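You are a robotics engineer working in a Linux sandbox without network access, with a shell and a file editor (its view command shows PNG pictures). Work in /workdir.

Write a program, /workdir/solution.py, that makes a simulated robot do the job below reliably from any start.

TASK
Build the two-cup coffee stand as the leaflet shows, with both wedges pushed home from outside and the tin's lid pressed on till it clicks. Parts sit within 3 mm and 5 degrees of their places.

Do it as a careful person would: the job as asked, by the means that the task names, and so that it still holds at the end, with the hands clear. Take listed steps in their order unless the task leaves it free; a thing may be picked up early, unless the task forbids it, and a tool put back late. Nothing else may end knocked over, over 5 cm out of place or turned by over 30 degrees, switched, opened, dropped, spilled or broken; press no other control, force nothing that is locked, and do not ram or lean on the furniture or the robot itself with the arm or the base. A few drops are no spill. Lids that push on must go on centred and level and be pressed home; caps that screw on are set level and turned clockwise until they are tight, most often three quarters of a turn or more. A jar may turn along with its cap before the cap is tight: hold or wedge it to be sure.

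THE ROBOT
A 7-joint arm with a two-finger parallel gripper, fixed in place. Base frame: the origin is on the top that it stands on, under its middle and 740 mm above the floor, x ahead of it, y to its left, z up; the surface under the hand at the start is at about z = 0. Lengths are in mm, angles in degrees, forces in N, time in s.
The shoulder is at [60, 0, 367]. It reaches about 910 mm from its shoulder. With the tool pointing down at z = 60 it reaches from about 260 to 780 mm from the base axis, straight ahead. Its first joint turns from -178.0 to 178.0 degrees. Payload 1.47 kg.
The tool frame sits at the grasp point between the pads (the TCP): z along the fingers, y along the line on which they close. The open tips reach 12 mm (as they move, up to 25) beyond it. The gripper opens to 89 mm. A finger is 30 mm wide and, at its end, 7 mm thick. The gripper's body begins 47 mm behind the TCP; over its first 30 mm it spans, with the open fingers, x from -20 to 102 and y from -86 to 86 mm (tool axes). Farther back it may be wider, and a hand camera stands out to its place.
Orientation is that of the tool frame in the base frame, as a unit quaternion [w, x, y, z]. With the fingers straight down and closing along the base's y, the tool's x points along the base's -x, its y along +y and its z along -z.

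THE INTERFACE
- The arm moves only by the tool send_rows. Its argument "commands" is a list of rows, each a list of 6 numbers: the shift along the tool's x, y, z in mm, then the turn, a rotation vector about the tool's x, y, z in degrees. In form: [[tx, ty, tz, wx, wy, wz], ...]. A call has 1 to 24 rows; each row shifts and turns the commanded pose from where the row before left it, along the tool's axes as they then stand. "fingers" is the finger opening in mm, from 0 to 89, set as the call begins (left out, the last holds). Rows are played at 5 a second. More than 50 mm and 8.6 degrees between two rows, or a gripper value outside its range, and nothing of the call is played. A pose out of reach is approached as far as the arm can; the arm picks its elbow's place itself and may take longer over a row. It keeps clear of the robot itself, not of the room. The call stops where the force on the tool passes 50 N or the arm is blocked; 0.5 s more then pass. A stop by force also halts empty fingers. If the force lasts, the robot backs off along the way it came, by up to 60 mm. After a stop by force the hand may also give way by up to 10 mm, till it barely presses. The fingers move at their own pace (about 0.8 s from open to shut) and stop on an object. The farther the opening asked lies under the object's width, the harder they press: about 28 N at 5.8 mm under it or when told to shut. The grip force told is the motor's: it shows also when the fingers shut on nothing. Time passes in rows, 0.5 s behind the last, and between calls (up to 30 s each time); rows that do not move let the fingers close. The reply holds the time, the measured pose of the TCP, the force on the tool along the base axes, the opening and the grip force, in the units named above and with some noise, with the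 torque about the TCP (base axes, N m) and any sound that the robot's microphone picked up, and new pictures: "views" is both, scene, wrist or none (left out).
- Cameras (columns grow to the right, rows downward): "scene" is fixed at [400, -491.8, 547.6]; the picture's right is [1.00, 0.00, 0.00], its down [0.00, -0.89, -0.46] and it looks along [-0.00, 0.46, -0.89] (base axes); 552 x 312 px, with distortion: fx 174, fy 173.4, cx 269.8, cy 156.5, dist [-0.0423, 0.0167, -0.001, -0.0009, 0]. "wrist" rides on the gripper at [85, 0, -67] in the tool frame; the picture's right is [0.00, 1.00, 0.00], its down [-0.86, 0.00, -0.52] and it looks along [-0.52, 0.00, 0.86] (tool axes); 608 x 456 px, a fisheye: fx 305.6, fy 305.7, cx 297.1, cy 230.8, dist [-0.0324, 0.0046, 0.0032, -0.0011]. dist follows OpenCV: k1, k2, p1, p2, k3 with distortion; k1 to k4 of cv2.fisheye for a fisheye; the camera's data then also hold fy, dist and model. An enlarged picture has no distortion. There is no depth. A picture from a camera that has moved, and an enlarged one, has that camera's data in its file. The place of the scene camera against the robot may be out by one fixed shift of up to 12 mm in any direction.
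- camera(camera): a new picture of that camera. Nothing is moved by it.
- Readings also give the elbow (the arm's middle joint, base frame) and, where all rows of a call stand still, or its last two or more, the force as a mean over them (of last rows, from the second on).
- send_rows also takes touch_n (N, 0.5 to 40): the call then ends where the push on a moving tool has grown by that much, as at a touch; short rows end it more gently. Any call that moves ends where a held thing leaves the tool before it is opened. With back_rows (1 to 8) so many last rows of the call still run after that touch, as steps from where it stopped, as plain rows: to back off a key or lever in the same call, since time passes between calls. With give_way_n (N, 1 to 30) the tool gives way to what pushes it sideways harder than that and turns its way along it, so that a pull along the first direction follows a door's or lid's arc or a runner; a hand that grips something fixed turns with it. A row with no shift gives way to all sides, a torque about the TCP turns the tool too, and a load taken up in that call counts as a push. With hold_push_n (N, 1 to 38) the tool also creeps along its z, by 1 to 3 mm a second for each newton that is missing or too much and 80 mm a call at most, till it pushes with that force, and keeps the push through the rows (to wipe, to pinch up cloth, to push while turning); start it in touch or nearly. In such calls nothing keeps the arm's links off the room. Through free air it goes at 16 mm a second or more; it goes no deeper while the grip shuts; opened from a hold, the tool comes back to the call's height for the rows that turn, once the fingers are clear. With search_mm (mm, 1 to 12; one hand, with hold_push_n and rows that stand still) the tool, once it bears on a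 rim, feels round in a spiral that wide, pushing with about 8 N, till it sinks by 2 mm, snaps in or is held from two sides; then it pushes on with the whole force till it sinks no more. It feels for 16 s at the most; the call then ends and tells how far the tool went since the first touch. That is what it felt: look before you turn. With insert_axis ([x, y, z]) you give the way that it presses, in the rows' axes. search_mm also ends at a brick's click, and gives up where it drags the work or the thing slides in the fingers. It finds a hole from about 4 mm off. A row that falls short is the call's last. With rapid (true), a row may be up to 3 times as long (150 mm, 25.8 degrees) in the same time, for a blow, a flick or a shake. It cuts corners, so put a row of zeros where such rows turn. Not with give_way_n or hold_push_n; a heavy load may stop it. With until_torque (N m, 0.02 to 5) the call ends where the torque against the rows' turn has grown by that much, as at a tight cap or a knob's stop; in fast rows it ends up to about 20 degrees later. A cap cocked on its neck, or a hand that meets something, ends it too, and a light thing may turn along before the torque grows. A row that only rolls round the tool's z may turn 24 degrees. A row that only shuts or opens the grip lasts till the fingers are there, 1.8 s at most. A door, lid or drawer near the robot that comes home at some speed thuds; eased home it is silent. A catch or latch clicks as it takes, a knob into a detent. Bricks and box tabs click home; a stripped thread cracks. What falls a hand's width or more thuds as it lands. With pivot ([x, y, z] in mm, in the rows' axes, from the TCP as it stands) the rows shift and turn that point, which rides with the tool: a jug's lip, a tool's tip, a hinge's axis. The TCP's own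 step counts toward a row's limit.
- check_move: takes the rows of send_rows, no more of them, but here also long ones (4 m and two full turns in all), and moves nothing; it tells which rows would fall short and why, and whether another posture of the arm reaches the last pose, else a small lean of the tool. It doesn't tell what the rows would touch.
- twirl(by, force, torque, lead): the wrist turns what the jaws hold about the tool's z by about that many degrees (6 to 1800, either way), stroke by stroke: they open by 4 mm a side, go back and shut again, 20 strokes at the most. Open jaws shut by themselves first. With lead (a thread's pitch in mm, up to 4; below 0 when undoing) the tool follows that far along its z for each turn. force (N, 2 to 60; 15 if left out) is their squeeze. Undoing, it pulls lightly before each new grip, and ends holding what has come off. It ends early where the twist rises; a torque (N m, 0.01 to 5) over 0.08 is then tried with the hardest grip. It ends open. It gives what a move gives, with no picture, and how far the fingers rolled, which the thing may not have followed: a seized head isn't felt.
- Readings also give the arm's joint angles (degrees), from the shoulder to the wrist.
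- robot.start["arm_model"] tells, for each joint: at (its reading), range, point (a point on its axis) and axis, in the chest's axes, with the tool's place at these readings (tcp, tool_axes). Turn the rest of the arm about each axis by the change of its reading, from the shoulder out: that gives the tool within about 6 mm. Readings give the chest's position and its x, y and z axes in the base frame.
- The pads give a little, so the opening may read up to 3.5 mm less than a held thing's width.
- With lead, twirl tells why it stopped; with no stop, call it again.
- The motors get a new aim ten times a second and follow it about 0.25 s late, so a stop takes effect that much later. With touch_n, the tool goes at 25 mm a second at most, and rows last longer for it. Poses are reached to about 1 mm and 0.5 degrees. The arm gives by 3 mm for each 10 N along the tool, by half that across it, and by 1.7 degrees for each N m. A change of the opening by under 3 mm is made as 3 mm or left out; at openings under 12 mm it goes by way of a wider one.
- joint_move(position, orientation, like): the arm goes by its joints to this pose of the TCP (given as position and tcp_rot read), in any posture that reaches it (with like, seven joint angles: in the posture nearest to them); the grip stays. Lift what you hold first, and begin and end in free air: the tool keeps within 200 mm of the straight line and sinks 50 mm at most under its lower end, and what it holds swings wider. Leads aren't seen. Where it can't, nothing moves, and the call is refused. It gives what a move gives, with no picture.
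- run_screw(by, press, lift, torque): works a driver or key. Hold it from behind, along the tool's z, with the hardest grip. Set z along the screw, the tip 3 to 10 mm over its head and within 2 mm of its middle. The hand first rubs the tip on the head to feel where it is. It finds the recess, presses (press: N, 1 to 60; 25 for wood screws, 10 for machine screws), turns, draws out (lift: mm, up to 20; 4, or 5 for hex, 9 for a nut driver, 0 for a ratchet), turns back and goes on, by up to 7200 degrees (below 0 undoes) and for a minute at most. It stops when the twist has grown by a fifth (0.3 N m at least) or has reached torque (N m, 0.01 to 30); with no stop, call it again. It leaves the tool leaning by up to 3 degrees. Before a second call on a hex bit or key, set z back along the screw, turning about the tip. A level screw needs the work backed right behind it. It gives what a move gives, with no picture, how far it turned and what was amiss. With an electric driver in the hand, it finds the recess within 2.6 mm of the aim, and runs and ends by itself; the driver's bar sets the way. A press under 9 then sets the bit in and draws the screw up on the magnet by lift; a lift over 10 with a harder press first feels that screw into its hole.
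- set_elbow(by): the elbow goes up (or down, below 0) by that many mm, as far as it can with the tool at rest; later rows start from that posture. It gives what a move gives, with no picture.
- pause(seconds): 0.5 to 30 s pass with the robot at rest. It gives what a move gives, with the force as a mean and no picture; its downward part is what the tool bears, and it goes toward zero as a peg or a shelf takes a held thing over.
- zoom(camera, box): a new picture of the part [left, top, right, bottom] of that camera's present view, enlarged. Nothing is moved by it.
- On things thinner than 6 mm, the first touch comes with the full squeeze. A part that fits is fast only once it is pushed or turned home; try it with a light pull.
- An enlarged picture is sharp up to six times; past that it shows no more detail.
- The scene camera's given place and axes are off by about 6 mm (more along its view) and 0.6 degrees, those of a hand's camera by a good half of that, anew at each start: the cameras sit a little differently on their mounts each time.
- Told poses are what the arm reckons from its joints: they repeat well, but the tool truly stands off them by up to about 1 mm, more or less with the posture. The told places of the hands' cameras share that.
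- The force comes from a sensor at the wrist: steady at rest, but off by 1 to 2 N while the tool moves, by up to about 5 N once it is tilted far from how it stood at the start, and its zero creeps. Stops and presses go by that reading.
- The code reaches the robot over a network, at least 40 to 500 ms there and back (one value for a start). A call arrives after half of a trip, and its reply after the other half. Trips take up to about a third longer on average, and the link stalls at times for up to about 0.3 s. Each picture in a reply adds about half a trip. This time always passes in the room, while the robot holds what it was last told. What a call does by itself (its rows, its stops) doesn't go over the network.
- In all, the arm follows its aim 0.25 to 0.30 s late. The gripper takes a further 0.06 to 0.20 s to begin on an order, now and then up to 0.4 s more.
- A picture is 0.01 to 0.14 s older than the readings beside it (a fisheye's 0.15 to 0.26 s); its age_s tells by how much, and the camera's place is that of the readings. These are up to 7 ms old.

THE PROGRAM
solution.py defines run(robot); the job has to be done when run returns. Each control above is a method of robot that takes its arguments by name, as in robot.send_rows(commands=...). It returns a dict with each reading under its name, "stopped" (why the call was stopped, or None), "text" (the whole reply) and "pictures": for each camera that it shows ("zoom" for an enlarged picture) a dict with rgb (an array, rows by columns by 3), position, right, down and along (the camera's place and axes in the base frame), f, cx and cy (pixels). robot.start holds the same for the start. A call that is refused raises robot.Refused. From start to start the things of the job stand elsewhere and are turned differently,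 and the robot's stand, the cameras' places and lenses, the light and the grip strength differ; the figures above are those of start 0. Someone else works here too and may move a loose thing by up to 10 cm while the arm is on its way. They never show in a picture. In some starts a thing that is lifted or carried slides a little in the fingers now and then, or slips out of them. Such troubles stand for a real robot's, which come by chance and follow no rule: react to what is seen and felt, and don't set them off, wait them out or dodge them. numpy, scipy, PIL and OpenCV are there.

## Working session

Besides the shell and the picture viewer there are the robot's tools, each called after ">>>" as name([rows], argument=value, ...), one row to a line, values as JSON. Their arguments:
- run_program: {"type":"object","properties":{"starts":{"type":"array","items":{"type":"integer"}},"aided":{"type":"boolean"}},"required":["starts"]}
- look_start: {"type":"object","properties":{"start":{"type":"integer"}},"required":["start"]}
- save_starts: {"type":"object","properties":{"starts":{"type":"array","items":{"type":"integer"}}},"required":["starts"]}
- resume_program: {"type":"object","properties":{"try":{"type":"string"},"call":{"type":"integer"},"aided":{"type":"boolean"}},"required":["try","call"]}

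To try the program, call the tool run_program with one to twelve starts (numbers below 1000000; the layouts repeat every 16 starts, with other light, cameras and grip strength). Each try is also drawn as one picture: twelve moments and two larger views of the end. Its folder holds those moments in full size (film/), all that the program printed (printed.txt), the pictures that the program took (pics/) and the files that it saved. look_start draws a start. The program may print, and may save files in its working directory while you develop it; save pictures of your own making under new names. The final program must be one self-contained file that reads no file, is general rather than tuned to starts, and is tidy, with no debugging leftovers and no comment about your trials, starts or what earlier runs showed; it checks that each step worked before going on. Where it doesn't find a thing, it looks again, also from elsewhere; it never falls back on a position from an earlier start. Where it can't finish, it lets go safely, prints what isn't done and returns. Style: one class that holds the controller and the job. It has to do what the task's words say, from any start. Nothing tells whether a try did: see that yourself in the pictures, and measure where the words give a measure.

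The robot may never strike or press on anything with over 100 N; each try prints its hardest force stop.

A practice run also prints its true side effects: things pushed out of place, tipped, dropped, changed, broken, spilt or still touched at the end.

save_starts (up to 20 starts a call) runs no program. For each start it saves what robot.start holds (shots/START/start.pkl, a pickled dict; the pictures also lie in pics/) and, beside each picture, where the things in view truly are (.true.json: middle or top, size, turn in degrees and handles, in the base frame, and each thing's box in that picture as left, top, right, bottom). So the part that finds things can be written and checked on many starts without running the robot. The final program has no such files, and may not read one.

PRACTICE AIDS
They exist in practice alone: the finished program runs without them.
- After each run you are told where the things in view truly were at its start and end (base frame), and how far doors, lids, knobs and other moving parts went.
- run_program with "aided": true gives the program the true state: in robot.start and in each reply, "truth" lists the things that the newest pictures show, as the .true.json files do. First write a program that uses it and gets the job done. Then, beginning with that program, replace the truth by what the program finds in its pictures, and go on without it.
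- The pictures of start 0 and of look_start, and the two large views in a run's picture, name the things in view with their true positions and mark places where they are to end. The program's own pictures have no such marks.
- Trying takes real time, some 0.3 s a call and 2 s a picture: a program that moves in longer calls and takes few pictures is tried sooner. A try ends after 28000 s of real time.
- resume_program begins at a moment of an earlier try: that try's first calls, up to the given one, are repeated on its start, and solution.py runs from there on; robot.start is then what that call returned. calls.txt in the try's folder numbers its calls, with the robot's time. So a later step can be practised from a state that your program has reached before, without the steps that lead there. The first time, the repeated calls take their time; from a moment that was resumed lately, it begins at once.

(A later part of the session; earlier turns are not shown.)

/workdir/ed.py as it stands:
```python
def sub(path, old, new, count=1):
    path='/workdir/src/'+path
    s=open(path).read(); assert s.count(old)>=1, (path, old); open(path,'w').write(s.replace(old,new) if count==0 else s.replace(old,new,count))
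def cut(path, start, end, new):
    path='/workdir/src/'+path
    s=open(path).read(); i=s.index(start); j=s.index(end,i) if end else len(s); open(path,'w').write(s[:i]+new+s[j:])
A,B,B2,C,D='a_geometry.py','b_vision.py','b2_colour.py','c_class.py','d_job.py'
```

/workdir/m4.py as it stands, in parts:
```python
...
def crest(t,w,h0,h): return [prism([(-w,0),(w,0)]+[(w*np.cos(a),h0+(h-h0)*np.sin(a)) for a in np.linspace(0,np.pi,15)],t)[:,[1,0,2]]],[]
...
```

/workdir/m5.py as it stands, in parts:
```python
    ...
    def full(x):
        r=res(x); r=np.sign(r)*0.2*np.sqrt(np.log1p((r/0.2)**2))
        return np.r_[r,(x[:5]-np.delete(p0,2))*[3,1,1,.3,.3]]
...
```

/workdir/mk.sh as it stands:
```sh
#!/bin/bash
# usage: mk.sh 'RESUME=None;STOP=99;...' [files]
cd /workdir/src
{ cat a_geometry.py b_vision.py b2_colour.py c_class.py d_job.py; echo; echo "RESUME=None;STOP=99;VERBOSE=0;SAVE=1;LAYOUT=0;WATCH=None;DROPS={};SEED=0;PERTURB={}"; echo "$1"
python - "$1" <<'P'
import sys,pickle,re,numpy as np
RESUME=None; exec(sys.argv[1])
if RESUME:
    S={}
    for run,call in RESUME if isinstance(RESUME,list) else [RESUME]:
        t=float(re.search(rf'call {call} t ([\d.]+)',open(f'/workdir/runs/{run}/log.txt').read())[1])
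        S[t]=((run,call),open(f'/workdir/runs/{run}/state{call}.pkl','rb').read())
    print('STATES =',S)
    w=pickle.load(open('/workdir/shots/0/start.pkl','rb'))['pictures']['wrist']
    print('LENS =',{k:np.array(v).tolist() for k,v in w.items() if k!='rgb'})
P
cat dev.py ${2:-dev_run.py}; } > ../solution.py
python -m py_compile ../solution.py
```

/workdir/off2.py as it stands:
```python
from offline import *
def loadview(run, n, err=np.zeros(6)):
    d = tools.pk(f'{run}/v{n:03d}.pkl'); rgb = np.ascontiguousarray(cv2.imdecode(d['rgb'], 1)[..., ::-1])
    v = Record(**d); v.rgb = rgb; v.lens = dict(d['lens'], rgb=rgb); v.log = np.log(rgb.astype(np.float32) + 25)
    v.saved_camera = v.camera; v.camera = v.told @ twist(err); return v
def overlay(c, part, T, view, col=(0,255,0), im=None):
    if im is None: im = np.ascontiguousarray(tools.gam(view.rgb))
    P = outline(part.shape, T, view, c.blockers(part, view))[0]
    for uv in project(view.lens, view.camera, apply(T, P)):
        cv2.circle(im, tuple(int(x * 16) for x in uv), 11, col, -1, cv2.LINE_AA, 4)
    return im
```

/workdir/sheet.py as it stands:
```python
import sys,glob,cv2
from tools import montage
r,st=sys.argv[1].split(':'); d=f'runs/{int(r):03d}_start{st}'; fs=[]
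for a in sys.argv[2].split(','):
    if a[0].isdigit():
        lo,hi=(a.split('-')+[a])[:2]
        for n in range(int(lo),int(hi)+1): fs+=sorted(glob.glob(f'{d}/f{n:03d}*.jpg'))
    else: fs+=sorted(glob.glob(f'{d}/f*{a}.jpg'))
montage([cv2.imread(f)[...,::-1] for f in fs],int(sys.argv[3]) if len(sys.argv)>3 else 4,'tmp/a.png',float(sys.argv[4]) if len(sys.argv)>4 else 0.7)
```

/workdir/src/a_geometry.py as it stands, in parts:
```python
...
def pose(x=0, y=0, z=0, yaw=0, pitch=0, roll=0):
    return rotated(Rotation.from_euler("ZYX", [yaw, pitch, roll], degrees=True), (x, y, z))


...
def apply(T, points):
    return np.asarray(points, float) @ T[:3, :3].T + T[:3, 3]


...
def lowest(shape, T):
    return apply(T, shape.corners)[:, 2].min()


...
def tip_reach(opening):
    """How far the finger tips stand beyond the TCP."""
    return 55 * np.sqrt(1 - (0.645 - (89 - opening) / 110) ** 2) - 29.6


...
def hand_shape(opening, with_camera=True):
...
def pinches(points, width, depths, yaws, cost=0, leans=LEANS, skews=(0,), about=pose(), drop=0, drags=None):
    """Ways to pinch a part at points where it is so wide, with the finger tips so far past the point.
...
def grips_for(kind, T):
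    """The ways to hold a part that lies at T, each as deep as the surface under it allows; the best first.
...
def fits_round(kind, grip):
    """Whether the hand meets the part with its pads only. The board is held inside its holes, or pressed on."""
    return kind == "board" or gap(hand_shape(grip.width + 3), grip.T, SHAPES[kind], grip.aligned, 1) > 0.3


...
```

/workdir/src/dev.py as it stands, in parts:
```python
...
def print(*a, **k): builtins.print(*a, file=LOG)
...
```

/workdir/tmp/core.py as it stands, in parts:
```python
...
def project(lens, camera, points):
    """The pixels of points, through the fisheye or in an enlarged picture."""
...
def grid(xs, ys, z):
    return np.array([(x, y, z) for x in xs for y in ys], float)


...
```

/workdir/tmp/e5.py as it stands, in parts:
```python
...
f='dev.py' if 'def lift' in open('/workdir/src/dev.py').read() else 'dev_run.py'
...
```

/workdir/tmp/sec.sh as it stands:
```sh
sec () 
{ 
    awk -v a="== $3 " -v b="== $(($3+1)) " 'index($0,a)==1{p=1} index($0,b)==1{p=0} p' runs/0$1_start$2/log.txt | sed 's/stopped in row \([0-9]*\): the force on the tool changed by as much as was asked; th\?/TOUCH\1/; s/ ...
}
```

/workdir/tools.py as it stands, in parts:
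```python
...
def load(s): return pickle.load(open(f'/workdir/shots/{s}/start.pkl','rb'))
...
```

```bash
cd /workdir; sed -n 72,100p tmp/s19.txt; grep -n -A12 "def crest_shape" src/a_geometry.py; grep -n -B1 -A3 '"crest":' src/a_geometry.py | head -40; sed -n 372,429p src/a_geometry.py; grep -h "grip crest" runs/0[4-6]*/log.txt | grep -v "#0 \|#26 " | awk '{print $3}' | sort | uniq -c | sort -rn | head -5; grep -l "FOUND" runs/0[4-6]*/log.txt | xargs grep -c "FIND AGAIN crest" | grep -v ":0"
```

```text
 grip crest #61 lean -46 yaw 179 spin 180 room 21.7
 v236 crest ok 0.87 at [ 338. -417.9 3.3 -130.5 89.2 51.7] d [-0. -0.6 0.3 0.4 -0. -0. ]
 v237 crest ok 0.72 at [ 338.5 -418.5 3.3 -130.5 89.2 51.7] d [ 0. 0.6 -0.6 -0. 0. 0. ]
FIND AGAIN crest [ 338.52 -418.52 3.33 -130.45 89.15 51.69] near [ 320.98 -417.87 3.49]
 make_out v[238, 239] crest at [ 321. -418. 3.] 1 -> 0.06 [ 342.6 -409.4 3.4 -129.3 89.1 54.7] cpu 0
 make_out v[241, 242] crest at [ 368. -415. 3.] 288 -> 0.72 [ 371.8 -417.1 3.3 -134.3 89.4 46.6] cpu 16
FOUND [ 371.78 -417.09 3.25 -134.26 89.43 46.64]
 grip crest #61 lean -46 yaw 180 spin 180 room 21.5
 v243 crest ok 0.80 at [ 372. -417.3 3.3 -134.1 89.4 46.6] d [-0. 0.2 -0.3 -0.2 0. 0. ]
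 v244 crest ok 0.73 at [ 372.1 -417.2 3.3 -134.4 89.4 46.6] d [-0. -0.1 -0.1 0.3 -0. -0. ]
FIND AGAIN crest [ 372.08 -417.2 3.25 -134.44 89.43 46.64] near [ 354.53 -416.87 3.37]
 make_out v[245, 246] crest at [ 355. -417. 3.] 1 -> 0.06 [ 376.5 -408.9 3.3 -135.2 89.4 48.2] cpu 1
 make_out v[248, 249] crest at [ 405. -414. 3.] 288 -> 0.70 [ 405. -416.4 2.3 -59.8 -89.8 60.2] cpu 16
FOUND [ 404.98 -416.42 2.32 -59.78 -89.75 60.17]
 grip crest #74 lean -46 yaw -180 spin 0 room 20.4
 v250 crest ok 0.69 at [ 405.2 -417.3 2.3 -59.4 -89.8 60.2] d [ 0. -0.9 -0.2 0.4 0. 0. ]
 v251 crest ok 0.70 at [ 404.8 -416.9 2.3 -59.5 -89.8 60.2] d [-0. 0.4 0.4 -0.1 -0. -0. ]
 #1655 t2453.6 {'fingers': 0.0} p[373.3, -421.4, 28.6] F[0.2, 0.2, 1.8] w0.0/20.3 stopped in row 1: the held thing left the tool; the commanded pose i
FIND AGAIN crest [ 404.84 -416.93 2.32 -59.51 -89.75 60.17] near [ 387.29 -417.13 2.36]
 make_out v[252, 253] crest at [ 387. -417. 2.] 1 -> 0.03 [ 404.7 -421.4 2.3 -62.8 -89.7 63.5] cpu 0
 make_out v[255, 256] crest at [ 426. -420. 3.] 288 -> 0.83 [ 432.9 -420.2 3.8 103.4 -89.8 -86.1] cpu 5
FOUND [ 432.92 -420.16 3.78 103.44 -89.8 -86.09]
 grip crest #76 lean -54 yaw -162 spin 0 room 10.0
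 v257 crest ok 0.84 at [ 432.2 -420.5 3.8 102.9 -89.8 -86.1] d [-0. -0.1 0.8 -0.5 0. -0. ]
 #1686 t2497.3 {'touch_n': 4} p[354.6, -444.9, 60.4] F[1.0, 0.8, 0.8] w88.8/0.1 TOUCH1 
FIND AGAIN crest [ 432.23 -420.5 3.78 102.93 -89.8 -86.09] near [ 415.43 -425.59 3.79]
 make_out v[258, 259] crest at [ 415. -426. 4.] 1 -> 0.87 [ 433. -420.7 4. 96.9 -89.4 -79.4] cpu 0
FOUND [ 432.98 -420.7 3.99 96.91 -89.45 -79.43]
 grip crest #74 lean -46 yaw -162 spin 0 room 8.2
256:def crest_shape():
257-    arc = [(45 * np.cos(a), 7.4 + 39.7 * np.sin(a)) for a in np.linspace(0, np.pi, 15)]
258-    return solid([prism([(-45, 0), (45, 0)] + arc, 3)[:, [1, 0, 2]], box(-3, 3, -20, 20, -12, 0)])
259-
260-
261-def cup_shape():
262-    section = ring(2.9, 0, sides=12)
263-    handle = [apply(pose(-27 - 19 * np.sin(a), 0, 33 + 17 * np.cos(a), pitch=90 - np.degrees(a)), section)
264-              for a in np.linspace(0.1, np.pi - 0.1, 13)]
265-    return solid([lathe((27.5, 0), (28, 58)), np.vstack(handle)], [ring(24.9, 58)])
266-
267-
268-def sock_shape():
287-    "wedge": wedge_shape(),
288:    "crest": crest_shape(),
289-    "collar": solid([lathe((30, 12), (30, 21)), lathe((24.7, 0), (26, 12))], [ring(22.9, 21), ring(22.9, 0)[::-1]]),
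290-    "sock": sock_shape(),
291-    "parts rack": solid([box(-20, 100, -140, 140, -12, 10)], step=5),
--
338-# What each kind goes into, if not the base.
339:HOLDERS = {"cup": "dish", "lid": "tin", "wedge": "upright", "crest": "board", "collar": "board", "sock": "collar"}
340-WITH_PLAY = ("cup", "sock")
341-
342-# The turns with which a kind fits its seat. One that fell may go in askew first, to be taken anew from there.
--
358-    "wedge": (2, 0, 0, 3, 8),
359:    "crest": (12, 8, -12, 10, 68),
360-    "collar": (12, 2.5, 0, 10, 8),
361-    "sock": (92, 10, 0, 4, 68),
362-}.items()}
--
431-              + pinches([(19, 0, 7), (28, 0, 7)], 10, (5,), (180, 0), 16, skews=SKEWS)),
432:    "crest": (pinches((0, 0, 30), 6, (16, 4), (90, -90))
433-              + pinches((0, 0, 26), 83, (4,), (0, 180), 30)
434-              + pinches((0, 0, 17.5), 59, (4,), (0, 180), 20, about=pose(roll=90))),
435-    "collar": pinches((0, 0, 17), 60, (10, 4), AROUND, drop=6),
SKEWS = (0, 20, -20)
LEANS = (0, -12, 12, -22, 22, -30, 30, -38, 38, -46, 46, -54, -62)


def pinches(points, width, depths, yaws, cost=0, leans=LEANS, skews=(0,), about=pose(), drop=0, drags=None):
    """Ways to pinch a part at points where it is so wide, with the finger tips so far past the point.

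    The yaws turn round the z axis of about. A skew pinch closes aslant, and turns the part by so much. Where the
    fingers reach below a flange, the part has to drop the last bit into its seat.
    """
    ways = product(np.reshape(points, (-1, 3)), enumerate(yaws), enumerate(depths), leans, skews)
    return [Record(frame=pose(*point) @ about @ pose(yaw=yaw + skew), width=width, depth=depth, lean=lean, drop=drop,
                   aligned=pose(*point, skew) @ inv(pose(*point)), drags=drags,
                   cost=cost + abs(lean) / 3 + 8 * shallow + 4 * rank * (len(yaws) == 2) + 2 * abs(skew))
            for point, (rank, yaw), (shallow, depth), lean, skew in ways]


def board_pinches():
    """The web between the board's holes, and the ways to drag it to where the hand can get at that.

    These are: from a hole to its back edge, the leaning fingers loose in both holes, or their tips on its top.
    """
    found = pinches((-15.5, 0, 8), 46, (6,), (180, 0), leans=(0,))
    for lean in (0, 6, -6, 12, -12):
        wider, depth = abs(lean) / 12, 6 - abs(lean) / 4
        points = [(32 - wider / 2, y, 8) for y in (45, -45)]
        found += pinches(points, 51 + wider, (depth,), (90, -90), 5, (lean,), drags="pinched")
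    for (x, z, lean), side in product(((6, 9.5, 25), (9, 11, 35), (10.5, 12.5, 45)), (-1, 1)):
        found += pinches((-15.5 + side * x, 0, z), 46, (0,), (90 - 90 * side,), 2 * side + 32, (lean,), drags="loose")
    for x, lean in product((20, 36), (15, 25, 35, 42)):
        z = 17 + 15 * np.sin(np.radians(lean))
        found += pinches((x, 0, z), 87, (0,), (180, 0), 55 + x / 5, (lean,), drags="on top")
    return found


# The first pinch of each kind is the usual one; the others are for a part that is hemmed in or has fallen over.
PINCHES = {
    "dish": pinches((0, 0, 13), 70, (8.7,), AROUND),
    "cup": pinches((0, 0, 42), 56, (12,), (0, 180)) + pinches((0, 0, 42), 56, (12, 4), AROUND, 30),
    "tin": pinches((0, 0, 44), 54, (12,), AROUND),
    "scoop": (pinches((3.1, 0, 97), 16, (19,), (90, -90))
              + pinches((0, 0, 46), 10, (8, 4), AROUND, 30)
              + pinches([(0, 0, 66), (0, 0, 12)], 10, (4,), AROUND, 50, LEANS[:5])
              + pinches((-1, 0, 98), 34, (8, 4), (0, 180), 50, LEANS[:5])),
    "lid": pinches((0, 0, 22), 20, (10,), AROUND) + pinches((0, 0, 8), 56, (8,), AROUND, 50),
    "upright": (pinches((-9, 0, 185), 18, (15,), (180, 0))
                + pinches((-9, 0, 180), 28, (12,), (90, -90), 30)
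                + pinches((6, 0, 85), 46, (12, 3), (90, -90), 25)
                + pinches([(3, 0, 125), (3, 0, 85), (3, 0, 45)], 18, (12, 0), (180, 0), 25)
                + pinches([(0, 0, 150), (0, 0, 12)], 58, (12, 3), (90, -90), 40)
                + pinches((0, 0, -17), 34, (8,), (90, -90), 60)),
    "rail": (pinches((0, 30, 38), 8, (16,), (-90,)) + pinches((0, -30, 38), 8, (16,), (90,))
             + pinches((0, 0, 24), 48, (4, 0), (0, 180), 20, about=pose(roll=90))
             + pinches([(0, 60, 24), (0, -60, 24)], 48, (4, 0), (0, 180), 30, about=pose(roll=90))),
    "board": board_pinches(),
    "wedge": (pinches((-8, 0, 14), 14, (11.5,), (180, 0), skews=SKEWS)
              + pinches((-8, 0, 25), 16, (10.5, 6), (90, -90), 12, skews=SKEWS)
              + pinches((-8, 0, 31), 16, (12,), (90, -90), 20)
      8 #78
      8 #61
      5 #57
      4 #74
      4 #58
runs/050_start27/log.txt:6
runs/050_start29/log.txt:1
runs/050_start40/log.txt:5
runs/051_start49/log.txt:1
runs/051_start50/log.txt:5
runs/051_start51/log.txt:1
runs/051_start53/log.txt:1
runs/068_start85/log.txt:51
```

```bash
cd /workdir; python sheet.py 68:85 236,237,241,243,244,250,251,255 4 0.7; for r in 050_start27 050_start40 051_start50; do echo $r; grep "grip crest\|^FOUND\|SEATED crest" runs/$r/log.txt | grep -A1 "crest" | grep -v "^--" | sed 's/  */ /g' | cut -c1-90 | head -24; done
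```

```text
050_start27
 grip crest #0 lean 0 yaw 90 spin 0 room 16.1
FOUND [ 408.87 -522.47 11.99 -179.5 0.02 0.16]
 grip crest #61 lean -46 yaw -179 spin 0 room 4.5
FOUND [ 407.74 -545.54 2.57 -6.53 89.59 -23.12]
050_start40
 grip crest #0 lean 0 yaw 90 spin 0 room 16.1
FOUND [ 419.79 -169.14 8.73 178.78 58.64 -2.6 ]
051_start50
 grip crest #0 lean 0 yaw 90 spin 0 room 16.1
FOUND [ 450.44 -422.49 27.17 97.06 37.47 76.55]
```

View /workdir/tmp/a.png

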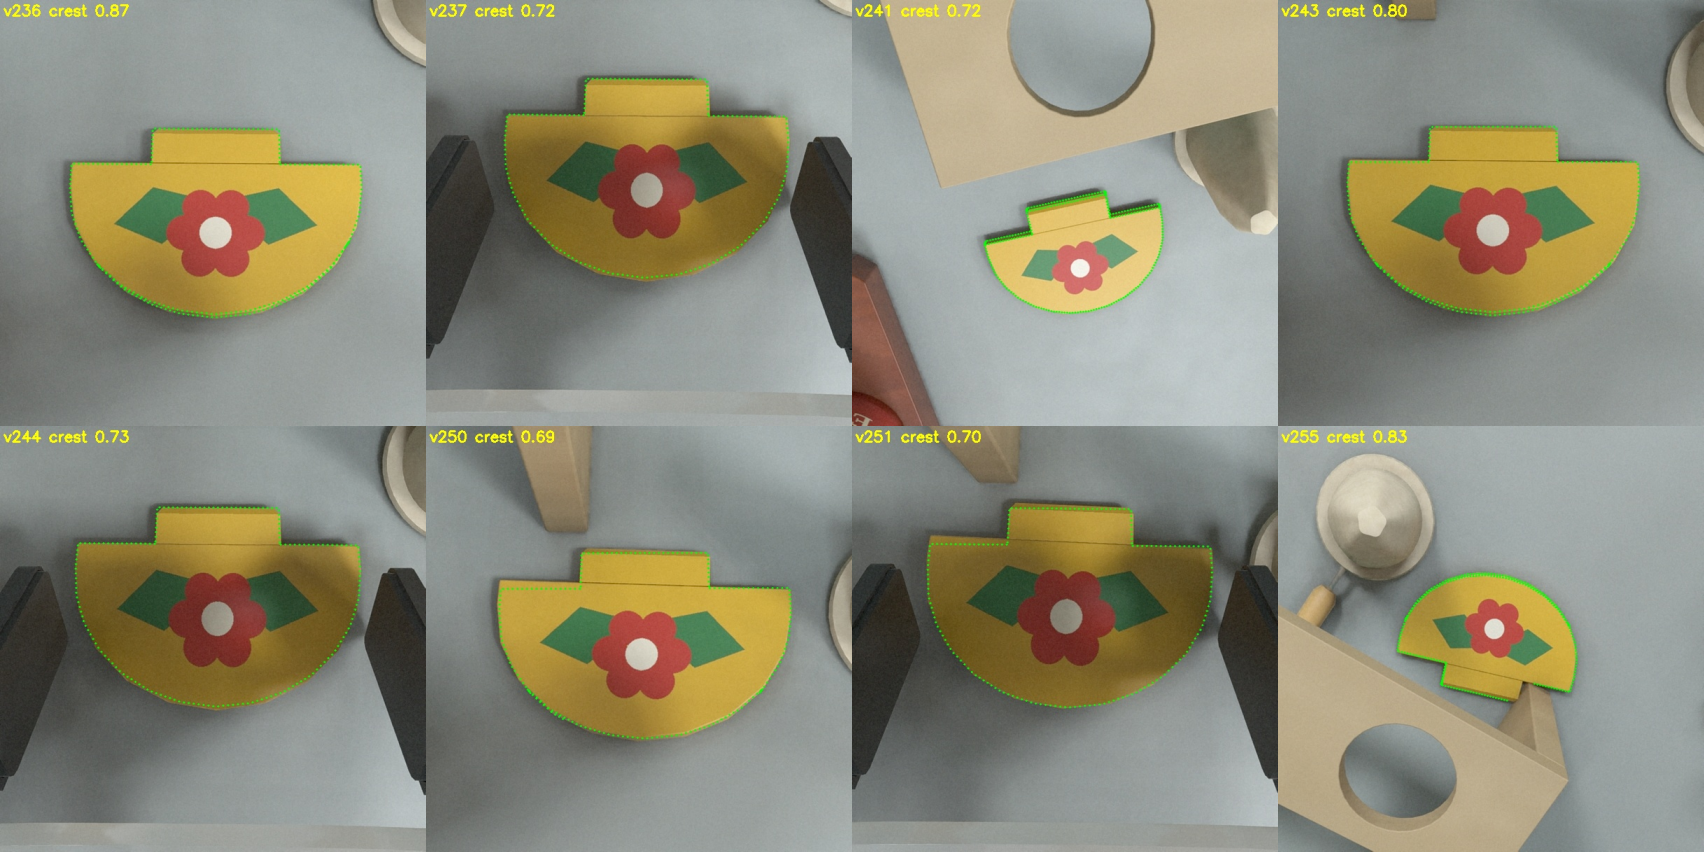

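```bash
cd /workdir; cat > tmp/cr.py <<'E'
import sys; sys.path.insert(0,'/workdir')
from off2 import *
ims=[]
for n in (236,244):
    v=loadview('runs/068_start85',n); f=pickle.load(open(f'runs/068_start85/f{n}crest.pkl','rb')); T=f['T']
    side=3*np.sign(T[2,0])
    ys,zs=np.meshgrid(np.arange(-50,50,0.125),np.arange(52,-16,-0.125))
    P=apply(T,np.stack([np.full(ys.shape,side),ys,zs],-1).reshape(-1,3))
    uv=project(v.lens,v.saved_camera,P).reshape(*ys.shape,2).astype(np.float32)
    im=cv2.remap(v.rgb,uv[...,0],uv[...,1],cv2.INTER_CUBIC); ims.append(im)
    m=(im[...,0].astype(int)-im[...,2])>25
    for z in range(2,47,2):
        r=np.where(m[int((52-z)/0.125)])[0]; print(z,round((r[-1]-r[0]+1)*0.125,1),end=' | ')
    print()
cv2.imwrite('tmp/a.png',np.hstack(ims)[...,::-1])
E
python tmp/cr.py; sed -n '/^def fits_round/,/^def way_down/p' src/a_geometry.py;  sed -n '/^def way_down/,$p' src/a_geometry.py; sed -n '/^def tip_reach/,/^def hand_shape/p' src/a_geometry.py
```

```text
2 90.4 | 4 90.4 | 6 90.5 | 8 90.2 | 10 89.6 | 12 88.9 | 14 88.2 | 16 87.5 | 18 86.8 | 20 86.1 | 22 84.0 | 24 81.8 | 26 79.5 | 28 77.2 | 30 74.9 | 32 72.1 | 34 67.9 | 36 63.4 | 38 58.9 | 40 54.5 | 42 47.2 | 44 39.0 | 46 29.5 | 
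2 90.8 | 4 90.6 | 6 90.6 | 8 90.6 | 10 89.9 | 12 89.0 | 14 88.2 | 16 87.5 | 18 86.6 | 20 86.0 | 22 84.0 | 24 81.8 | 26 79.5 | 28 77.0 | 30 74.8 | 32 72.0 | 34 67.8 | 36 63.1 | 38 58.8 | 40 54.4 | 42 46.4 | 44 37.9 | 46 29.0 | 
def fits_round(kind, grip):
    """Whether the hand meets the part with its pads only. The board is held inside its holes, or pressed on."""
    return kind == "board" or gap(hand_shape(grip.width + 3), grip.T, SHAPES[kind], grip.aligned, 1) > 0.3


def way_down(shape, T, grip):
def way_down(shape, T, grip):
    """How to let go of a part, turned about its pinch, so that it comes to rest as upright as it can.

    Gives that pose, its cost, and the pose at rest.
    """
    standing = grounded(shape, pose(yaw=yaw_of(T)))
    if tilt_of(T) < 10:
        return standing, 0, standing
    poses = [grounded(shape, T @ grip.T @ pose(pitch=turn) @ inv(grip.T)) for turn in range(0, 360, 5)]
    poses = [at if tilt_of(at) > 15 else grounded(shape, pose(yaw=yaw_of(at))) for at in poses]
    heights, count = [apply(at, shape.centre)[2] for at in poses], len(poses)

    def settled(i):
        lower = min(i % count, (i - 1) % count, (i + 1) % count, key=heights.__getitem__)
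        return lower if lower == i else settled(lower)

    options = []
    for i, at in enumerate(poses):
        hand, lean = hand_shape(grip.width), 180 - tilt_of(at @ grip.T)
        drop = max(0, 1.5 - lowest(hand, at @ grip.T), 10 - apply(at @ grip.T, hand.pieces[-3])[:, 2].min())
        tilt = max(tilt_of(poses[settled(i + slack)]) for slack in (-2, 0, 2))
        if lean < 66:
            options.append((tilt + drop + abs(wrap(5 * (i - settled(i)))) / 4 + lean / 10, i, drop))
    cost, i, drop = min(options)
    return raised(poses[i], drop), cost, poses[settled(i)]


@lru_cache(None)
def rests(kind):
    """The attitudes in which a kind can lie on a level surface."""
    if kind == "board":
        return [pose()]
    shape, found = SHAPES[kind], []
    hull = ConvexHull(shape.corners).equations
    heights = -(hull[:, :3] @ shape.centre + hull[:, 3])
    for height, down in sorted(zip(heights, hull[:, :3]), key=lambda pair: pair[0]):
        foot = shape.centre + height * down
        if kind in ROUND:
            down = np.array([norm(down[:2]), 0, down[2]])
        if depth_outside(foot[None], hull)[0] < 0.2 and all(down @ other < 0.93 for other in found):
            found.append(down)
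    return [grounded(shape, rotated(Rotation.align_vectors([[0, 0, -1]], [down])[0])) for down in found]
def tip_reach(opening):
    """How far the finger tips stand beyond the TCP."""
    return 55 * np.sqrt(1 - (0.645 - (89 - opening) / 110) ** 2) - 29.6


@lru_cache(None)
def hand_shape(opening, with_camera=True):
```

View /workdir/tmp/a.png

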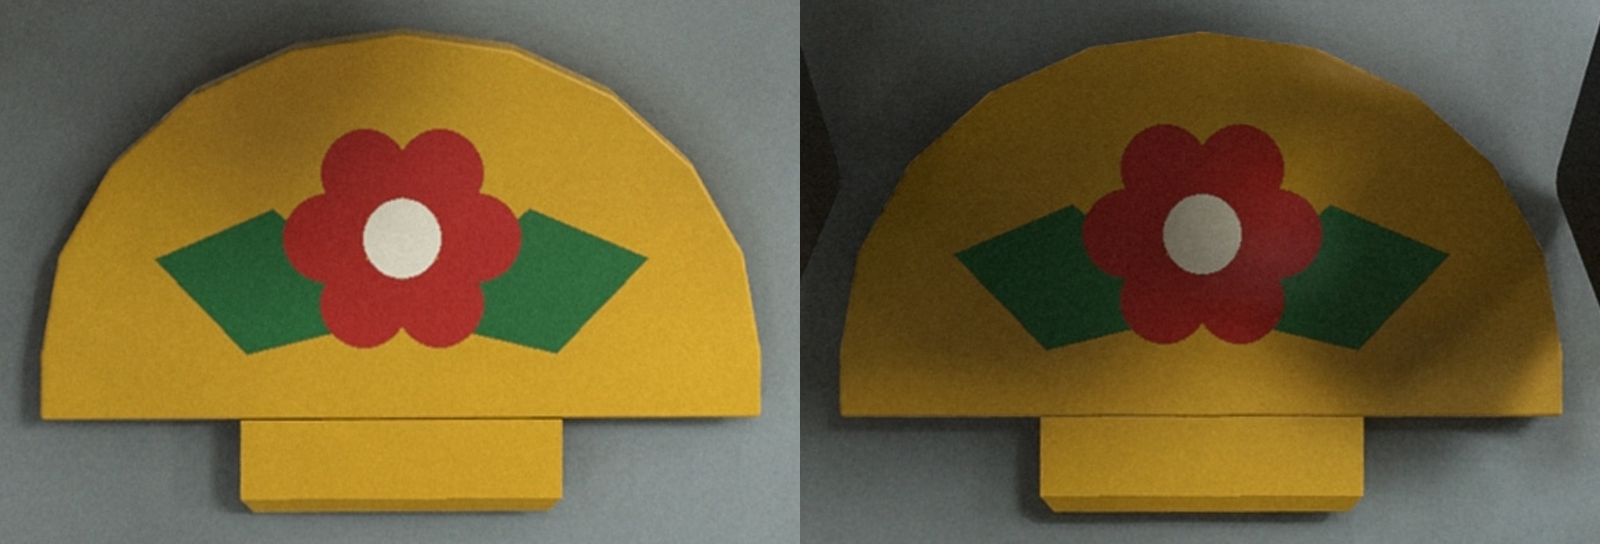

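```bash
cd /workdir; cp -r src tmp/src_068; python - <<'E'
from ed import *
sub(A,"arc = [(45 * np.cos(a), 7.4 + 39.7 * np.sin(a)) for a in np.linspace(0, np.pi, 15)]","arc = [(45 * np.cos(a), 8 + 40 * np.sin(a)) for a in np.linspace(0, np.pi, 11)]")
sub(A,"pinches((0, 0, 26), 83, (4,), (0, 180), 30)","pinches((0, 0, 19), 86, (4,), (0, 180), 15, (-46, 46, -54, -38, 38))")
E
cat > tmp/cr2.py <<'E'
import sys; sys.path.insert(0,'/workdir')
from off2 import *
T=pose(340,-420,3,0,90)
for g in grips_for('crest',T):
    if g.width<80: continue
    P=grid([2.9],[0],np.arange(0,48,0.25)); Q=apply(inv(g.T),P); Q2=apply(inv(g.T),P*[-1,1,1])
    r=[]
    for q in (Q,Q2):
        m=(np.abs(q[:,0])<15)&(q[:,2]<tip_reach(88.7)); r.append((P[m,2].min(),P[m,2].max()) if m.any() else None)
    print(g.number,g.lean,g.final,round(g.cost),fits_round('crest',g),r,round(lowest(hand_shape(84),T@g.T),1),round(lowest(hand_shape(89),T@g.T),1))
E
python tmp/cr2.py; grep -n -A3 "^SPINS" src/a_geometry.py; grep "== 14" runs/068_start7*/log.txt; grep -c REFUSED runs/068_start7*/log.txt
```

```text
343:SPINS = {**dict.fromkeys((*ROUND, "scoop"), range(0, 360, 30)), **dict.fromkeys(("rail", "crest"), (0, 180)),
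344-         "sock": (0, 20, -20, 40, -40)}
345-FRONTED = ("scoop", "sock")
346-
runs/068_start71/log.txt:== 14 crest: call 645 t 948.8 cpu 118
runs/068_start72/log.txt:== 14 crest: call 637 t 1227.1 cpu 119
runs/068_start73/log.txt:== 14 crest: call 803 t 1302.9 cpu 188
runs/068_start74/log.txt:== 14 crest: call 597 t 970.1 cpu 75
runs/068_start75/log.txt:== 14 crest: call 654 t 984.6 cpu 85
runs/068_start76/log.txt:== 14 crest: call 622 t 896.0 cpu 76
runs/068_start77/log.txt:== 14 crest: call 729 t 1360.4 cpu 432
runs/068_start71/log.txt:0
runs/068_start72/log.txt:1
runs/068_start73/log.txt:0
runs/068_start74/log.txt:0
runs/068_start75/log.txt:0
runs/068_start76/log.txt:0
runs/068_start77/log.txt:1Traceback (most recent call last):
  File "/workdir/tmp/cr2.py", line 6, in <module>
    P=grid([2.9],[0],np.arange(0,48,0.25)); Q=apply(inv(g.T),P); Q2=apply(inv(g.T),P*[-1,1,1])
  File "/workdir/tmp/core.py", line 652, in grid
    return np.array([(x, y, z) for x in xs for y in ys], float)
           ~~~~~~~~^^^^^^^^^^^^^^^^^^^^^^^^^^^^^^^^^^^^^^^^^^^^
ValueError: setting an array element with a sequence. The requested array has an inhomogeneous shape after 2 dimensions. The detected shape was (1, 3) + inhomogeneous part.
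```

```bash
cd /workdir; sed -i 's/P=grid(\[2.9\],\[0\],np.arange(0,48,0.25))/P=np.array([(-2.9,0,z) for z in np.arange(0,48,0.25)])/' tmp/cr2.py; python tmp/cr2.py
```

```text
55 -38 True 28 True [(np.float64(16.75), np.float64(22.5)), None] 1.5 3.1
52 -46 True 30 True [(np.float64(17.5), np.float64(23.5)), None] 1.5 2.9
61 38 True 32 True [(np.float64(16.75), np.float64(22.5)), None] 1.5 3.1
54 -54 True 33 True [(np.float64(18.0), np.float64(24.75)), None] 1.5 2.7
58 46 True 34 True [(np.float64(17.5), np.float64(23.5)), None] -2.5 -2.5
56 38 False 58 True [(np.float64(15.5), np.float64(21.25)), None] 1.5 3.1
53 46 False 60 True [(np.float64(14.5), np.float64(20.5)), None] -2.5 -2.5
60 -38 False 62 True [(np.float64(15.5), np.float64(21.25)), None] 1.5 3.1
57 -46 False 64 True [(np.float64(14.5), np.float64(20.5)), None] 1.5 2.9
59 -54 False 67 True [(np.float64(13.25), np.float64(20.0)), None] 1.5 2.7
```

```bash
cd /workdir; python - <<'E'
from ed import *
sub(A,"pinches((0, 0, 19), 86, (4,), (0, 180), 15, (-46, 46, -54, -38, 38))","pinches((0, 0, 18.5), 86, (4,), (0, 180), 15, (-38, 38, -46, -54))")
E
./mk.sh 'STOP=15;RESUME=[("068_start71",645),("068_start73",803),("068_start74",597),("068_start75",654),("068_start76",622)];VERBOSE=0;SAVE=1;DROPS=["crest"]'
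```

```text
(no output)
```

>>> resume_program(try="068_start71", call=644)

```text
start 71: the program ran to its end; ended at 2558 s after 608 calls; force stops 0; side effects: none; picture: runs/070_start71/film.png
truly, at the start (base frame, mm): drip dish middle [317.0, -505.0, 8.0], turned -87.0 degrees; enamel cup middle [171.0, -470.0, 29.0], turned -78.0 degrees; stand upright middle [440.0, 195.0, 116.0], turned -90.0 degrees; locking wedge middle [158.0, -212.0, 12.0], turned -89.0 degrees; brass collar middle [226.0, -627.0, 11.0], turned -115.0 degrees; flannel coffee sock middle [433.0, -542.0, 72.0], turned -90.0 degrees; drip dish middle [322.0, -629.0, 8.0], turned -82.0 degrees; enamel cup middle [122.0, -613.0, 29.0], turned -84.0 degrees; stand upright middle [440.0, 130.0, 116.0], turned -90.0 degrees; locking wedge middle [188.0, -171.0, 12.0], turned 90.0 degrees; brass collar middle [309.0, -738.0, 11.0], turned -63.0 degrees; flannel coffee sock middle [433.0, -628.0, 72.0], turned -90.0 degrees; name rail middle [375.0, 95.0, 36.0], turned -90.0 degrees; stand top board middle [220.0, 80.0, 7.0], turned -107.0 degrees; painted crest middle [445.0, 55.0, 42.0], turned -90.0 degrees; wooden coffee scoop middle [448.0, -17.0, 62.0], turned -90.0 degrees
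truly, at the end (base frame, mm): enamel cup middle [285.0, -170.0, 57.0], turned -89.0 degrees; stand upright middle [337.0, -115.0, 120.0], turned -90.0 degrees; locking wedge middle [328.0, -314.0, 215.0], turned 90.0 degrees; brass collar middle [226.0, -627.0, 11.0], turned -115.0 degrees; flannel coffee sock middle [433.0, -542.0, 72.0], turned -90.0 degrees; drip dish middle [297.0, -260.0, 32.0], turned -52.0 degrees; enamel cup middle [285.0, -260.0, 57.0], turned -91.0 degrees; stand upright middle [337.0, -315.0, 120.0], turned -90.0 degrees; locking wedge middle [328.0, -116.0, 215.0], turned -90.0 degrees; brass collar middle [309.0, -738.0, 11.0], turned -63.0 degrees; flannel coffee sock middle [433.0, -628.0, 72.0], turned -90.0 degrees; name rail middle [353.0, -215.0, 164.0], turned -90.0 degrees; stand top board middle [312.0, -215.0, 195.0], turned -90.0 degrees; painted crest middle [420.0, 95.0, 54.0], turned 88.0 degrees; wooden coffee scoop middle [357.0, -377.0, 66.0], turned -90.0 degrees; small coffee tin middle [291.0, -377.0, 51.0], turned -69.0 degrees
trouble 663 the crest slipped out of the fingers
trouble 801 the crest is nowhere to be seen
trouble 914 the crest is nowhere to be seen
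trouble 1014 the crest is nowhere to be seen
trouble 1125 the crest is nowhere to be seen
gave up crest the crest is nowhere to be seen
```

>>> resume_program(try="068_start74", call=596)

```text
start 74: the program ran to its end; ended at 1425 s after 234 calls; force stops 0; side effects: none; picture: runs/071_start74/film.png
truly, at the start (base frame, mm): drip dish middle [293.0, -472.0, 8.0], turned -100.0 degrees; enamel cup middle [169.0, -500.0, 29.0], turned -80.0 degrees; stand upright middle [440.0, 195.0, 116.0], turned -90.0 degrees; locking wedge middle [132.0, -154.0, 12.0], turned -68.0 degrees; brass collar middle [184.0, -715.0, 11.0], turned -68.0 degrees; flannel coffee sock middle [433.0, -542.0, 72.0], turned -90.0 degrees; drip dish middle [286.0, -611.0, 8.0], turned -87.0 degrees; enamel cup middle [126.0, -614.0, 29.0], turned -60.0 degrees; stand upright middle [440.0, 130.0, 116.0], turned -90.0 degrees; locking wedge middle [203.0, -187.0, 12.0], turned 73.0 degrees; brass collar middle [353.0, -721.0, 11.0], turned -104.0 degrees; flannel coffee sock middle [433.0, -628.0, 72.0], turned -90.0 degrees; name rail middle [375.0, 95.0, 36.0], turned -90.0 degrees; stand top board middle [250.0, 107.0, 7.0], turned -79.0 degrees; painted crest middle [445.0, 55.0, 42.0], turned -90.0 degrees; wooden coffee scoop middle [448.0, -17.0, 62.0], turned -90.0 degrees
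truly, at the end (base frame, mm): drip dish middle [297.0, -170.0, 32.0], turned -99.0 degrees; enamel cup middle [286.0, -171.0, 57.0], turned -91.0 degrees; stand upright middle [337.0, -115.0, 120.0], turned -90.0 degrees; locking wedge middle [328.0, -314.0, 215.0], turned 90.0 degrees; brass collar middle [184.0, -715.0, 11.0], turned -68.0 degrees; flannel coffee sock middle [433.0, -542.0, 72.0], turned -90.0 degrees; drip dish middle [298.0, -260.0, 32.0], turned -89.0 degrees; enamel cup middle [286.0, -261.0, 57.0], turned -90.0 degrees; stand upright middle [337.0, -315.0, 120.0], turned -90.0 degrees; locking wedge middle [328.0, -116.0, 215.0], turned -90.0 degrees; brass collar middle [353.0, -721.0, 11.0], turned -104.0 degrees; flannel coffee sock middle [433.0, -628.0, 72.0], turned -90.0 degrees; name rail middle [353.0, -215.0, 164.0], turned -90.0 degrees; stand top board middle [313.0, -215.0, 195.0], turned -90.0 degrees; painted crest middle [351.0, -216.0, 220.0], turned -90.0 degrees; wooden coffee scoop middle [358.0, -376.0, 66.0], turned -90.0 degrees
trouble 615 the crest slipped out of the fingers
trouble 784 a move ended early: out of reach
```

```bash
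cd /workdir; ls runs | tail -4; source tmp/sec.sh; sec 71 74 14 90 150; echo; sec 70 71 14 22 150
```

```text
068_start85
069_start85
070_start71
071_start74
== 14 crest: call 598 t 969.9 cpu 2
 grip crest #0 lean 0 yaw 90 spin 0 room 16.1
 v108 crest ok 0.95 at [445.4 54.6 24.5 0. -0. -0. ] d [-0.5 -0.3 -0. -0. -0. 0.1]
 v109 crest ok 0.96 at [445.1 54.5 24.5 -0.1 -0. -0. ] d [-0.3 -0. -0. -0. -0. -0.1]
TEST DROP crest 0.59 [ 389.6 -106.26 251.2 -0.07 -0. -0. ]
 #613 t995.0 {'fingers': 18.0} p[389.7, -106.6, 290.5] F[-0.2, -0.3, 0.5] w17.9/0.0 {'heard': 'thud'}
TROUBLE 615 998.5 the crest slipped out of the fingers
 v110 base ok 0.99 at [ 316. -250.5 27.8 -0. 0. -0. ] d [-0.1 0.2 -0. -0. 0. 0. ]
FIND AGAIN crest [445.06 54.54 24.5 -0.07 -0. -0. ] near [ 389.7 -106.52 260.4 ]
 make_out v[112, 113] crest at [384. -84. 3.] 288 -> 0.76 [389.2 -87.1 47.6 179.2 -0.4 157.6] cpu 17
FOUND [389.23 -87.11 47.64 179.18 -0.43 157.64]
 grip crest #(120, -40) lean -40 yaw 120 spin None room 6.8
 v114 crest ok 0.90 at [388.8 -86.7 47.6 179.2 -0.4 157.6] d [ 0.4 0.4 0.2 -0. -0. 0. ]
 v115 crest ok 0.89 at [388.6 -86.5 47.6 179.2 -0.4 157.6] d [ 0.2 0.1 0.1 0. 0. -0. ]
 drag spot [440.02 -96.85 47.64 179.17 -0.43 157.64] 1.5
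 #643 t1058.4 {'touch_n': 3} p[386.8, -73.1, 92.6] F[0.3, -0.4, 1.6] w0.0/21.6 TOUCH6 
 #645 t1061.8 {'touch_n': 12} p[400.7, -75.3, 91.5] F[0.2, -0.2, -0.3] w3.9/0.1 stopped in row 6: the held thing left the tool; the commanded pose is 
FIND AGAIN crest [440.26 -96.79 47.64 179.17 -0.43 157.64] near [440.23 -89.94 31. ]
 make_out v[117, 118] crest at [431. -90. 3.] 288 -> 0.85 [438.4 -99. 3.4 -54.4 89.8 153.3] cpu 6
FOUND [438.4 -99. 3.44 -54.43 89.83 153.28]
 grip crest #(135, 20) lean 20 yaw 135 spin None room 10.8
 v119 crest ok 0.70 at [438.4 -99.6 3.4 -54.8 89.8 153.3] d [ 0. 0.5 -0.3 0.4 -0. 0. ]
 v120 crest ok 0.72 at [438.8 -99.8 3.4 -54.9 89.8 153.3] d [ 0. 0. -0.4 0.1 -0. 0. ]
 drag spot [ 465.87 -208.5 3.44 -54.89 89.83 153.28] 3.1
 #678 t1125.1 {'touch_n': 3} p[417.3, -87.7, 34.3] F[-0.5, -0.2, 0.8] w3.1/0.0 TOUCH3 
 #684 t1140.7 {} p[445.1, -196.0, 41.5] F[-0.4, -0.1, 0.4] w3.9/0.1 stopped in row 4: the held thing left the tool; the commanded pose is now t 
FIND AGAIN crest [ 467.13 -208.73 3.44 -54.89 89.83 153.28] near [ 451.26 -200.23 3.39]
 make_out v[122, 123] crest at [ 462. -199. 3.] 288 -> 0.62 [ 465.5 -205.6 3.6 -66.2 89.5 140.2] cpu 17
 make_out v[124] crest at [666. -68. 3.] 288 -> 0.00 [ 467.1 -208.7 3.4 -54.9 89.8 153.3] cpu 0
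 make_out v[126, 127] crest at [ 461. -199. 3.] 288 -> 0.65 [ 465.8 -206. 2.9 146.1 87.5 -5.3] cpu 17
 make_out v[128, 129] crest at [ 451. -200. 3.] 288 -> 0.63 [ 465.8 -205.9 3.2 127. 89.4 -24.7] cpu 17
FOUND [ 465.75 -206. 2.89 146.11 87.55 -5.3 ]
 grip crest #60 lean 0 yaw 61 spin None room 7.9
 v130 crest ok 0.83 at [ 465. -205.4 2.9 146.9 87.5 -5.3] d [ 0. -0.1 1. -0.8 -0. 0. ]
 v131 crest ok 0.78 at [ 464.5 -205.5 2.9 146.9 87.5 -5.3] d [ 0. 0.3 0.3 -0. -0. 0. ]
FIND AGAIN crest [ 464.54 -205.53 2.89 146.91 87.55 -5.3 ] near [ 448.63 -197.15 3.66]
 make_out v[132, 133] crest at [ 449. -197. 4.] 1 -> 0.06 [ 462.4 -202.1 2.9 148.6 87.5 -3. ] cpu 0
 make_out v[135, 136] crest at [ 442. -189. 3.] 288 -> 0.75 [ 444.8 -194.8 3.2 -14.8 89.4 -167.2] cpu 6
FOUND [ 444.85 -194.83 3.19 -14.77 89.45 -167.17]
 grip crest #67 lean -38 yaw 62 spin None room 1.4
 v137 crest ok 0.97 at [ 444.7 -194.4 3.2 -14.6 89.4 -167.2] d [-0. -0.3 0.4 -0.1 -0. -0. ]
 v138 crest ok 0.97 at [ 444.6 -194.3 3.2 -14.6 89.4 -167.2] d [-0. -0.1 0.1 -0. -0. -0. ]
 spot [ 295.17 -510.32 3.46 45.37 89.45 -167.17] 0.8
 REFUSED joint_move it found no way there; nothing moved [ 250. -474. 295.] [-64. -5. -0. 143. 48. 6. -52.]
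 v139 held crest 0.96 0.96 at [ 267.4 -466.5 70.6 51.5 89.3 -161.2] d [ 0.1 0.1 0.3 0.1 -0. -0. ]
 #780 t1337.9 {'touch_n': 3} p[279.9, -522.6, 31.9] F[0.2, 0.2, -0.3] w60.1/27.5 {'the forearm leant on something, up to 24 N': ''}
 #781 t1340.1 {'fingers': 63.2} p[279.5, -523.1, 31.9] F[0.2, 0.4, -0.2] w63.7/0.1 {'the forearm leant on something, up to 24 N': ''}
 #782 t1341.2 {'fingers': 66.0} p[278.7, -523.5, 32.0] F[0.3, 0.1, -0.1] w66.3/0.1 {'the forearm leant on something, up to 25 N': ''}
 #783 t1342.8 {} p[271.2, -504.9, 45.5] F[0.3, 0.0, -0.4] w66.3/0.1 {'the forearm leant on something, up to 25 N': ''}
TROUBLE 784 1344.0 a move ended early: out of reach
 v140 base ok 0.99 at [ 315.8 -250.4 27.8 -0. 0. -0. ] d [-0.2 0.3 -0. -0. 0. 0. ]
FIND AGAIN crest [ 296.42 -514.93 3.46 45.37 89.45 -167.17] near [ 286.7 -532.1 13.76]
 make_out v[141, 142] crest at [ 281. -525. 3.] 1 -> 0.82 [ 296.5 -516.2 4.3 -9.6 89.7 137.7] cpu 0
FOUND [ 296.46 -516.21 4.27 -9.59 89.68 137.73]
 grip crest #55 lean -54 yaw -147 spin 0 room 25.0
 v143 crest ok 0.68 at [ 296.1 -515.3 4.3 -8.8 89.7 137.7] d [-0. -1. -0.1 -0.8 0. -0. ]
 v144 crest ok 0.94 at [ 296.1 -515.5 4.3 -9.5 89.7 137.7] d [ 0. 0.2 0.1 0.8 -0. 0. ]
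 v145 held crest 0.69 0.91 at [ 354. -216. 260.6 0.2 0.1 0. ] d [-1.3 1. -0. -0.1 0.1 -0. ]
 v146 board ok 0.74 at [ 311. -215.7 188.7 -0.1 -0.5 0.1] d [-2.9 0.5 0. -0. -0. -0. ]
 #820 t1403.9 {'touch_n': 4} p[329.2, -216.4, 233.8] F[0.9, 0.5, 0.0] w86.1/27.2 TOUCH5 
 #823 t1408.7 {'touch_n': 4} p[329.3, -216.1, 224.0] F[0.9, 0.2, 0.6] w86.1/27.8 TOUCH8 
 before press [ 0.37 -0.12 0.01 0.23 0.15 0.11]
 #824 t1410.8 {'touch_n': 10} p[329.5, -216.7, 223.3] F[1.3, 0.6, 1.0] w86.1/28.2 TOUCH7 
 after press [ 0.6 -0.72 -0.65 0.42 0.04 -0.07]
 v147 crest ok 0.99 at [ 351.1 -215.6 202.4 0.5 -0.1 0.2] d [ 1.7 0.3 -0.6 0.1 0.3 0.5]
 SEATED crest [ 1.7 0.3 -0.6 0.1 0.3 0.5] nominal [-0.93 0.15 -0.92] []
== end: call 831 t 1425.1 cpu 96

== 14 crest: call 646 t 948.5 cpu 2
 grip crest #0 lean 0 yaw 90 spin 0 room 16.1
 v117 crest ok 0.95 at [445.3 54.2 24.5 0. -0. -0. ] d [ 0. -1. -0. -0. 0. -0.]
 v118 crest ok 0.97 at [444.6 54.5 24.5 0.2 -0. -0. ] d [-0.6 0.3 0. 0. -0. 0.2]
TEST DROP crest 0.29 [418.05 -24.72 248. 0.18 -0.08 0.08]
 #661 t972.2 {'fingers': 18.1} p[418.0, -25.1, 287.0] F[0.0, 0.0, 0.4] w17.9/0.0 {'heard': 'thud'}
TROUBLE 663 975.4 the crest slipped out of the fingers
 v119 base ok 1.00 at [ 315. -250.3 27.8 -0. 0. 0. ] d [ 0.1 0. -0. -0. 0. 0.1]
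FIND AGAIN crest [444.63 54.53 24.5 0.18 -0. -0. ] near [418.04 -25.14 257. ]
 make_out v[120, 121] crest at [445. 55. 43.] 1 -> 0.06 [437. 57.2 24.5 2.6 -0.4 -0. ] cpu 0
 make_out v[124] crest at [ 695. -229. 3.] 288 -> 0.00 [444.6 54.5 24.5 0.2 -0. -0. ] cpu 0
 make_out v[125, 126] crest at [418. -25. 25.] 288 -> 0.39 [373.8 14.9 25.7 -0.1 23.5 -3.6] cpu 20
 make_out v[128, 129] crest at [ 592. -146. 3.] 288 -> 0.38 [ 563.7 -117.3 26.7 -6.5 9.8 -32.1] cpu 19
 make_out v[130, 131] crest at [618. 64. 3.] 288 -> 0.39 [580.3 30. 45.8 -17.3 5. 95.8] cpu 23
 make_out v[132] crest at [ 700. -119. 3.] 288 -> 0.00 [444.6 54.5 24.5 0.2 -0. -0. ] cpu 0
 make_out v[137, 138] crest at [ 439. -506. 113.] 288 -> 0.24 [ 439.4 -540.9 145.9 -93.3 33.6 -93.7] cpu 18
 make_out v[139, 140] crest at [ 459. -584. 113.] 288 -> 0.24 [ 438.9 -583.4 122. -10.3 -0.2 0.1] cpu 19
 make_out v[141, 142] crest at [ 438. -660. 113.] 288 -> 0.26 [ 436.9 -625.2 131.4 77.1 -36.1 89.8] cpu 18
 make_out v[147, 148] crest at [ 425. -658. 113.] 288 -> 0.28 [ 432.6 -636.4 162.1 -90.8 5.3 90.6] cpu 18
 make_out v[149, 150] crest at [-144. -542. 3.] 288 -> 0.28 [-117. -543.1 3.3 -22.5 -90. 22.3] cpu 18
 make_out v[155, 156] crest at [365. -90. 206.] 288 -> 0.24 [ 386.6 -109.4 250.5 174.3 0.1 172. ] cpu 16
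 make_out v[157, 158] crest at [484. 169. 3.] 288 -> 0.32 [421. 89.9 61.6 174.3 -19.2 95.3] cpu 15
```

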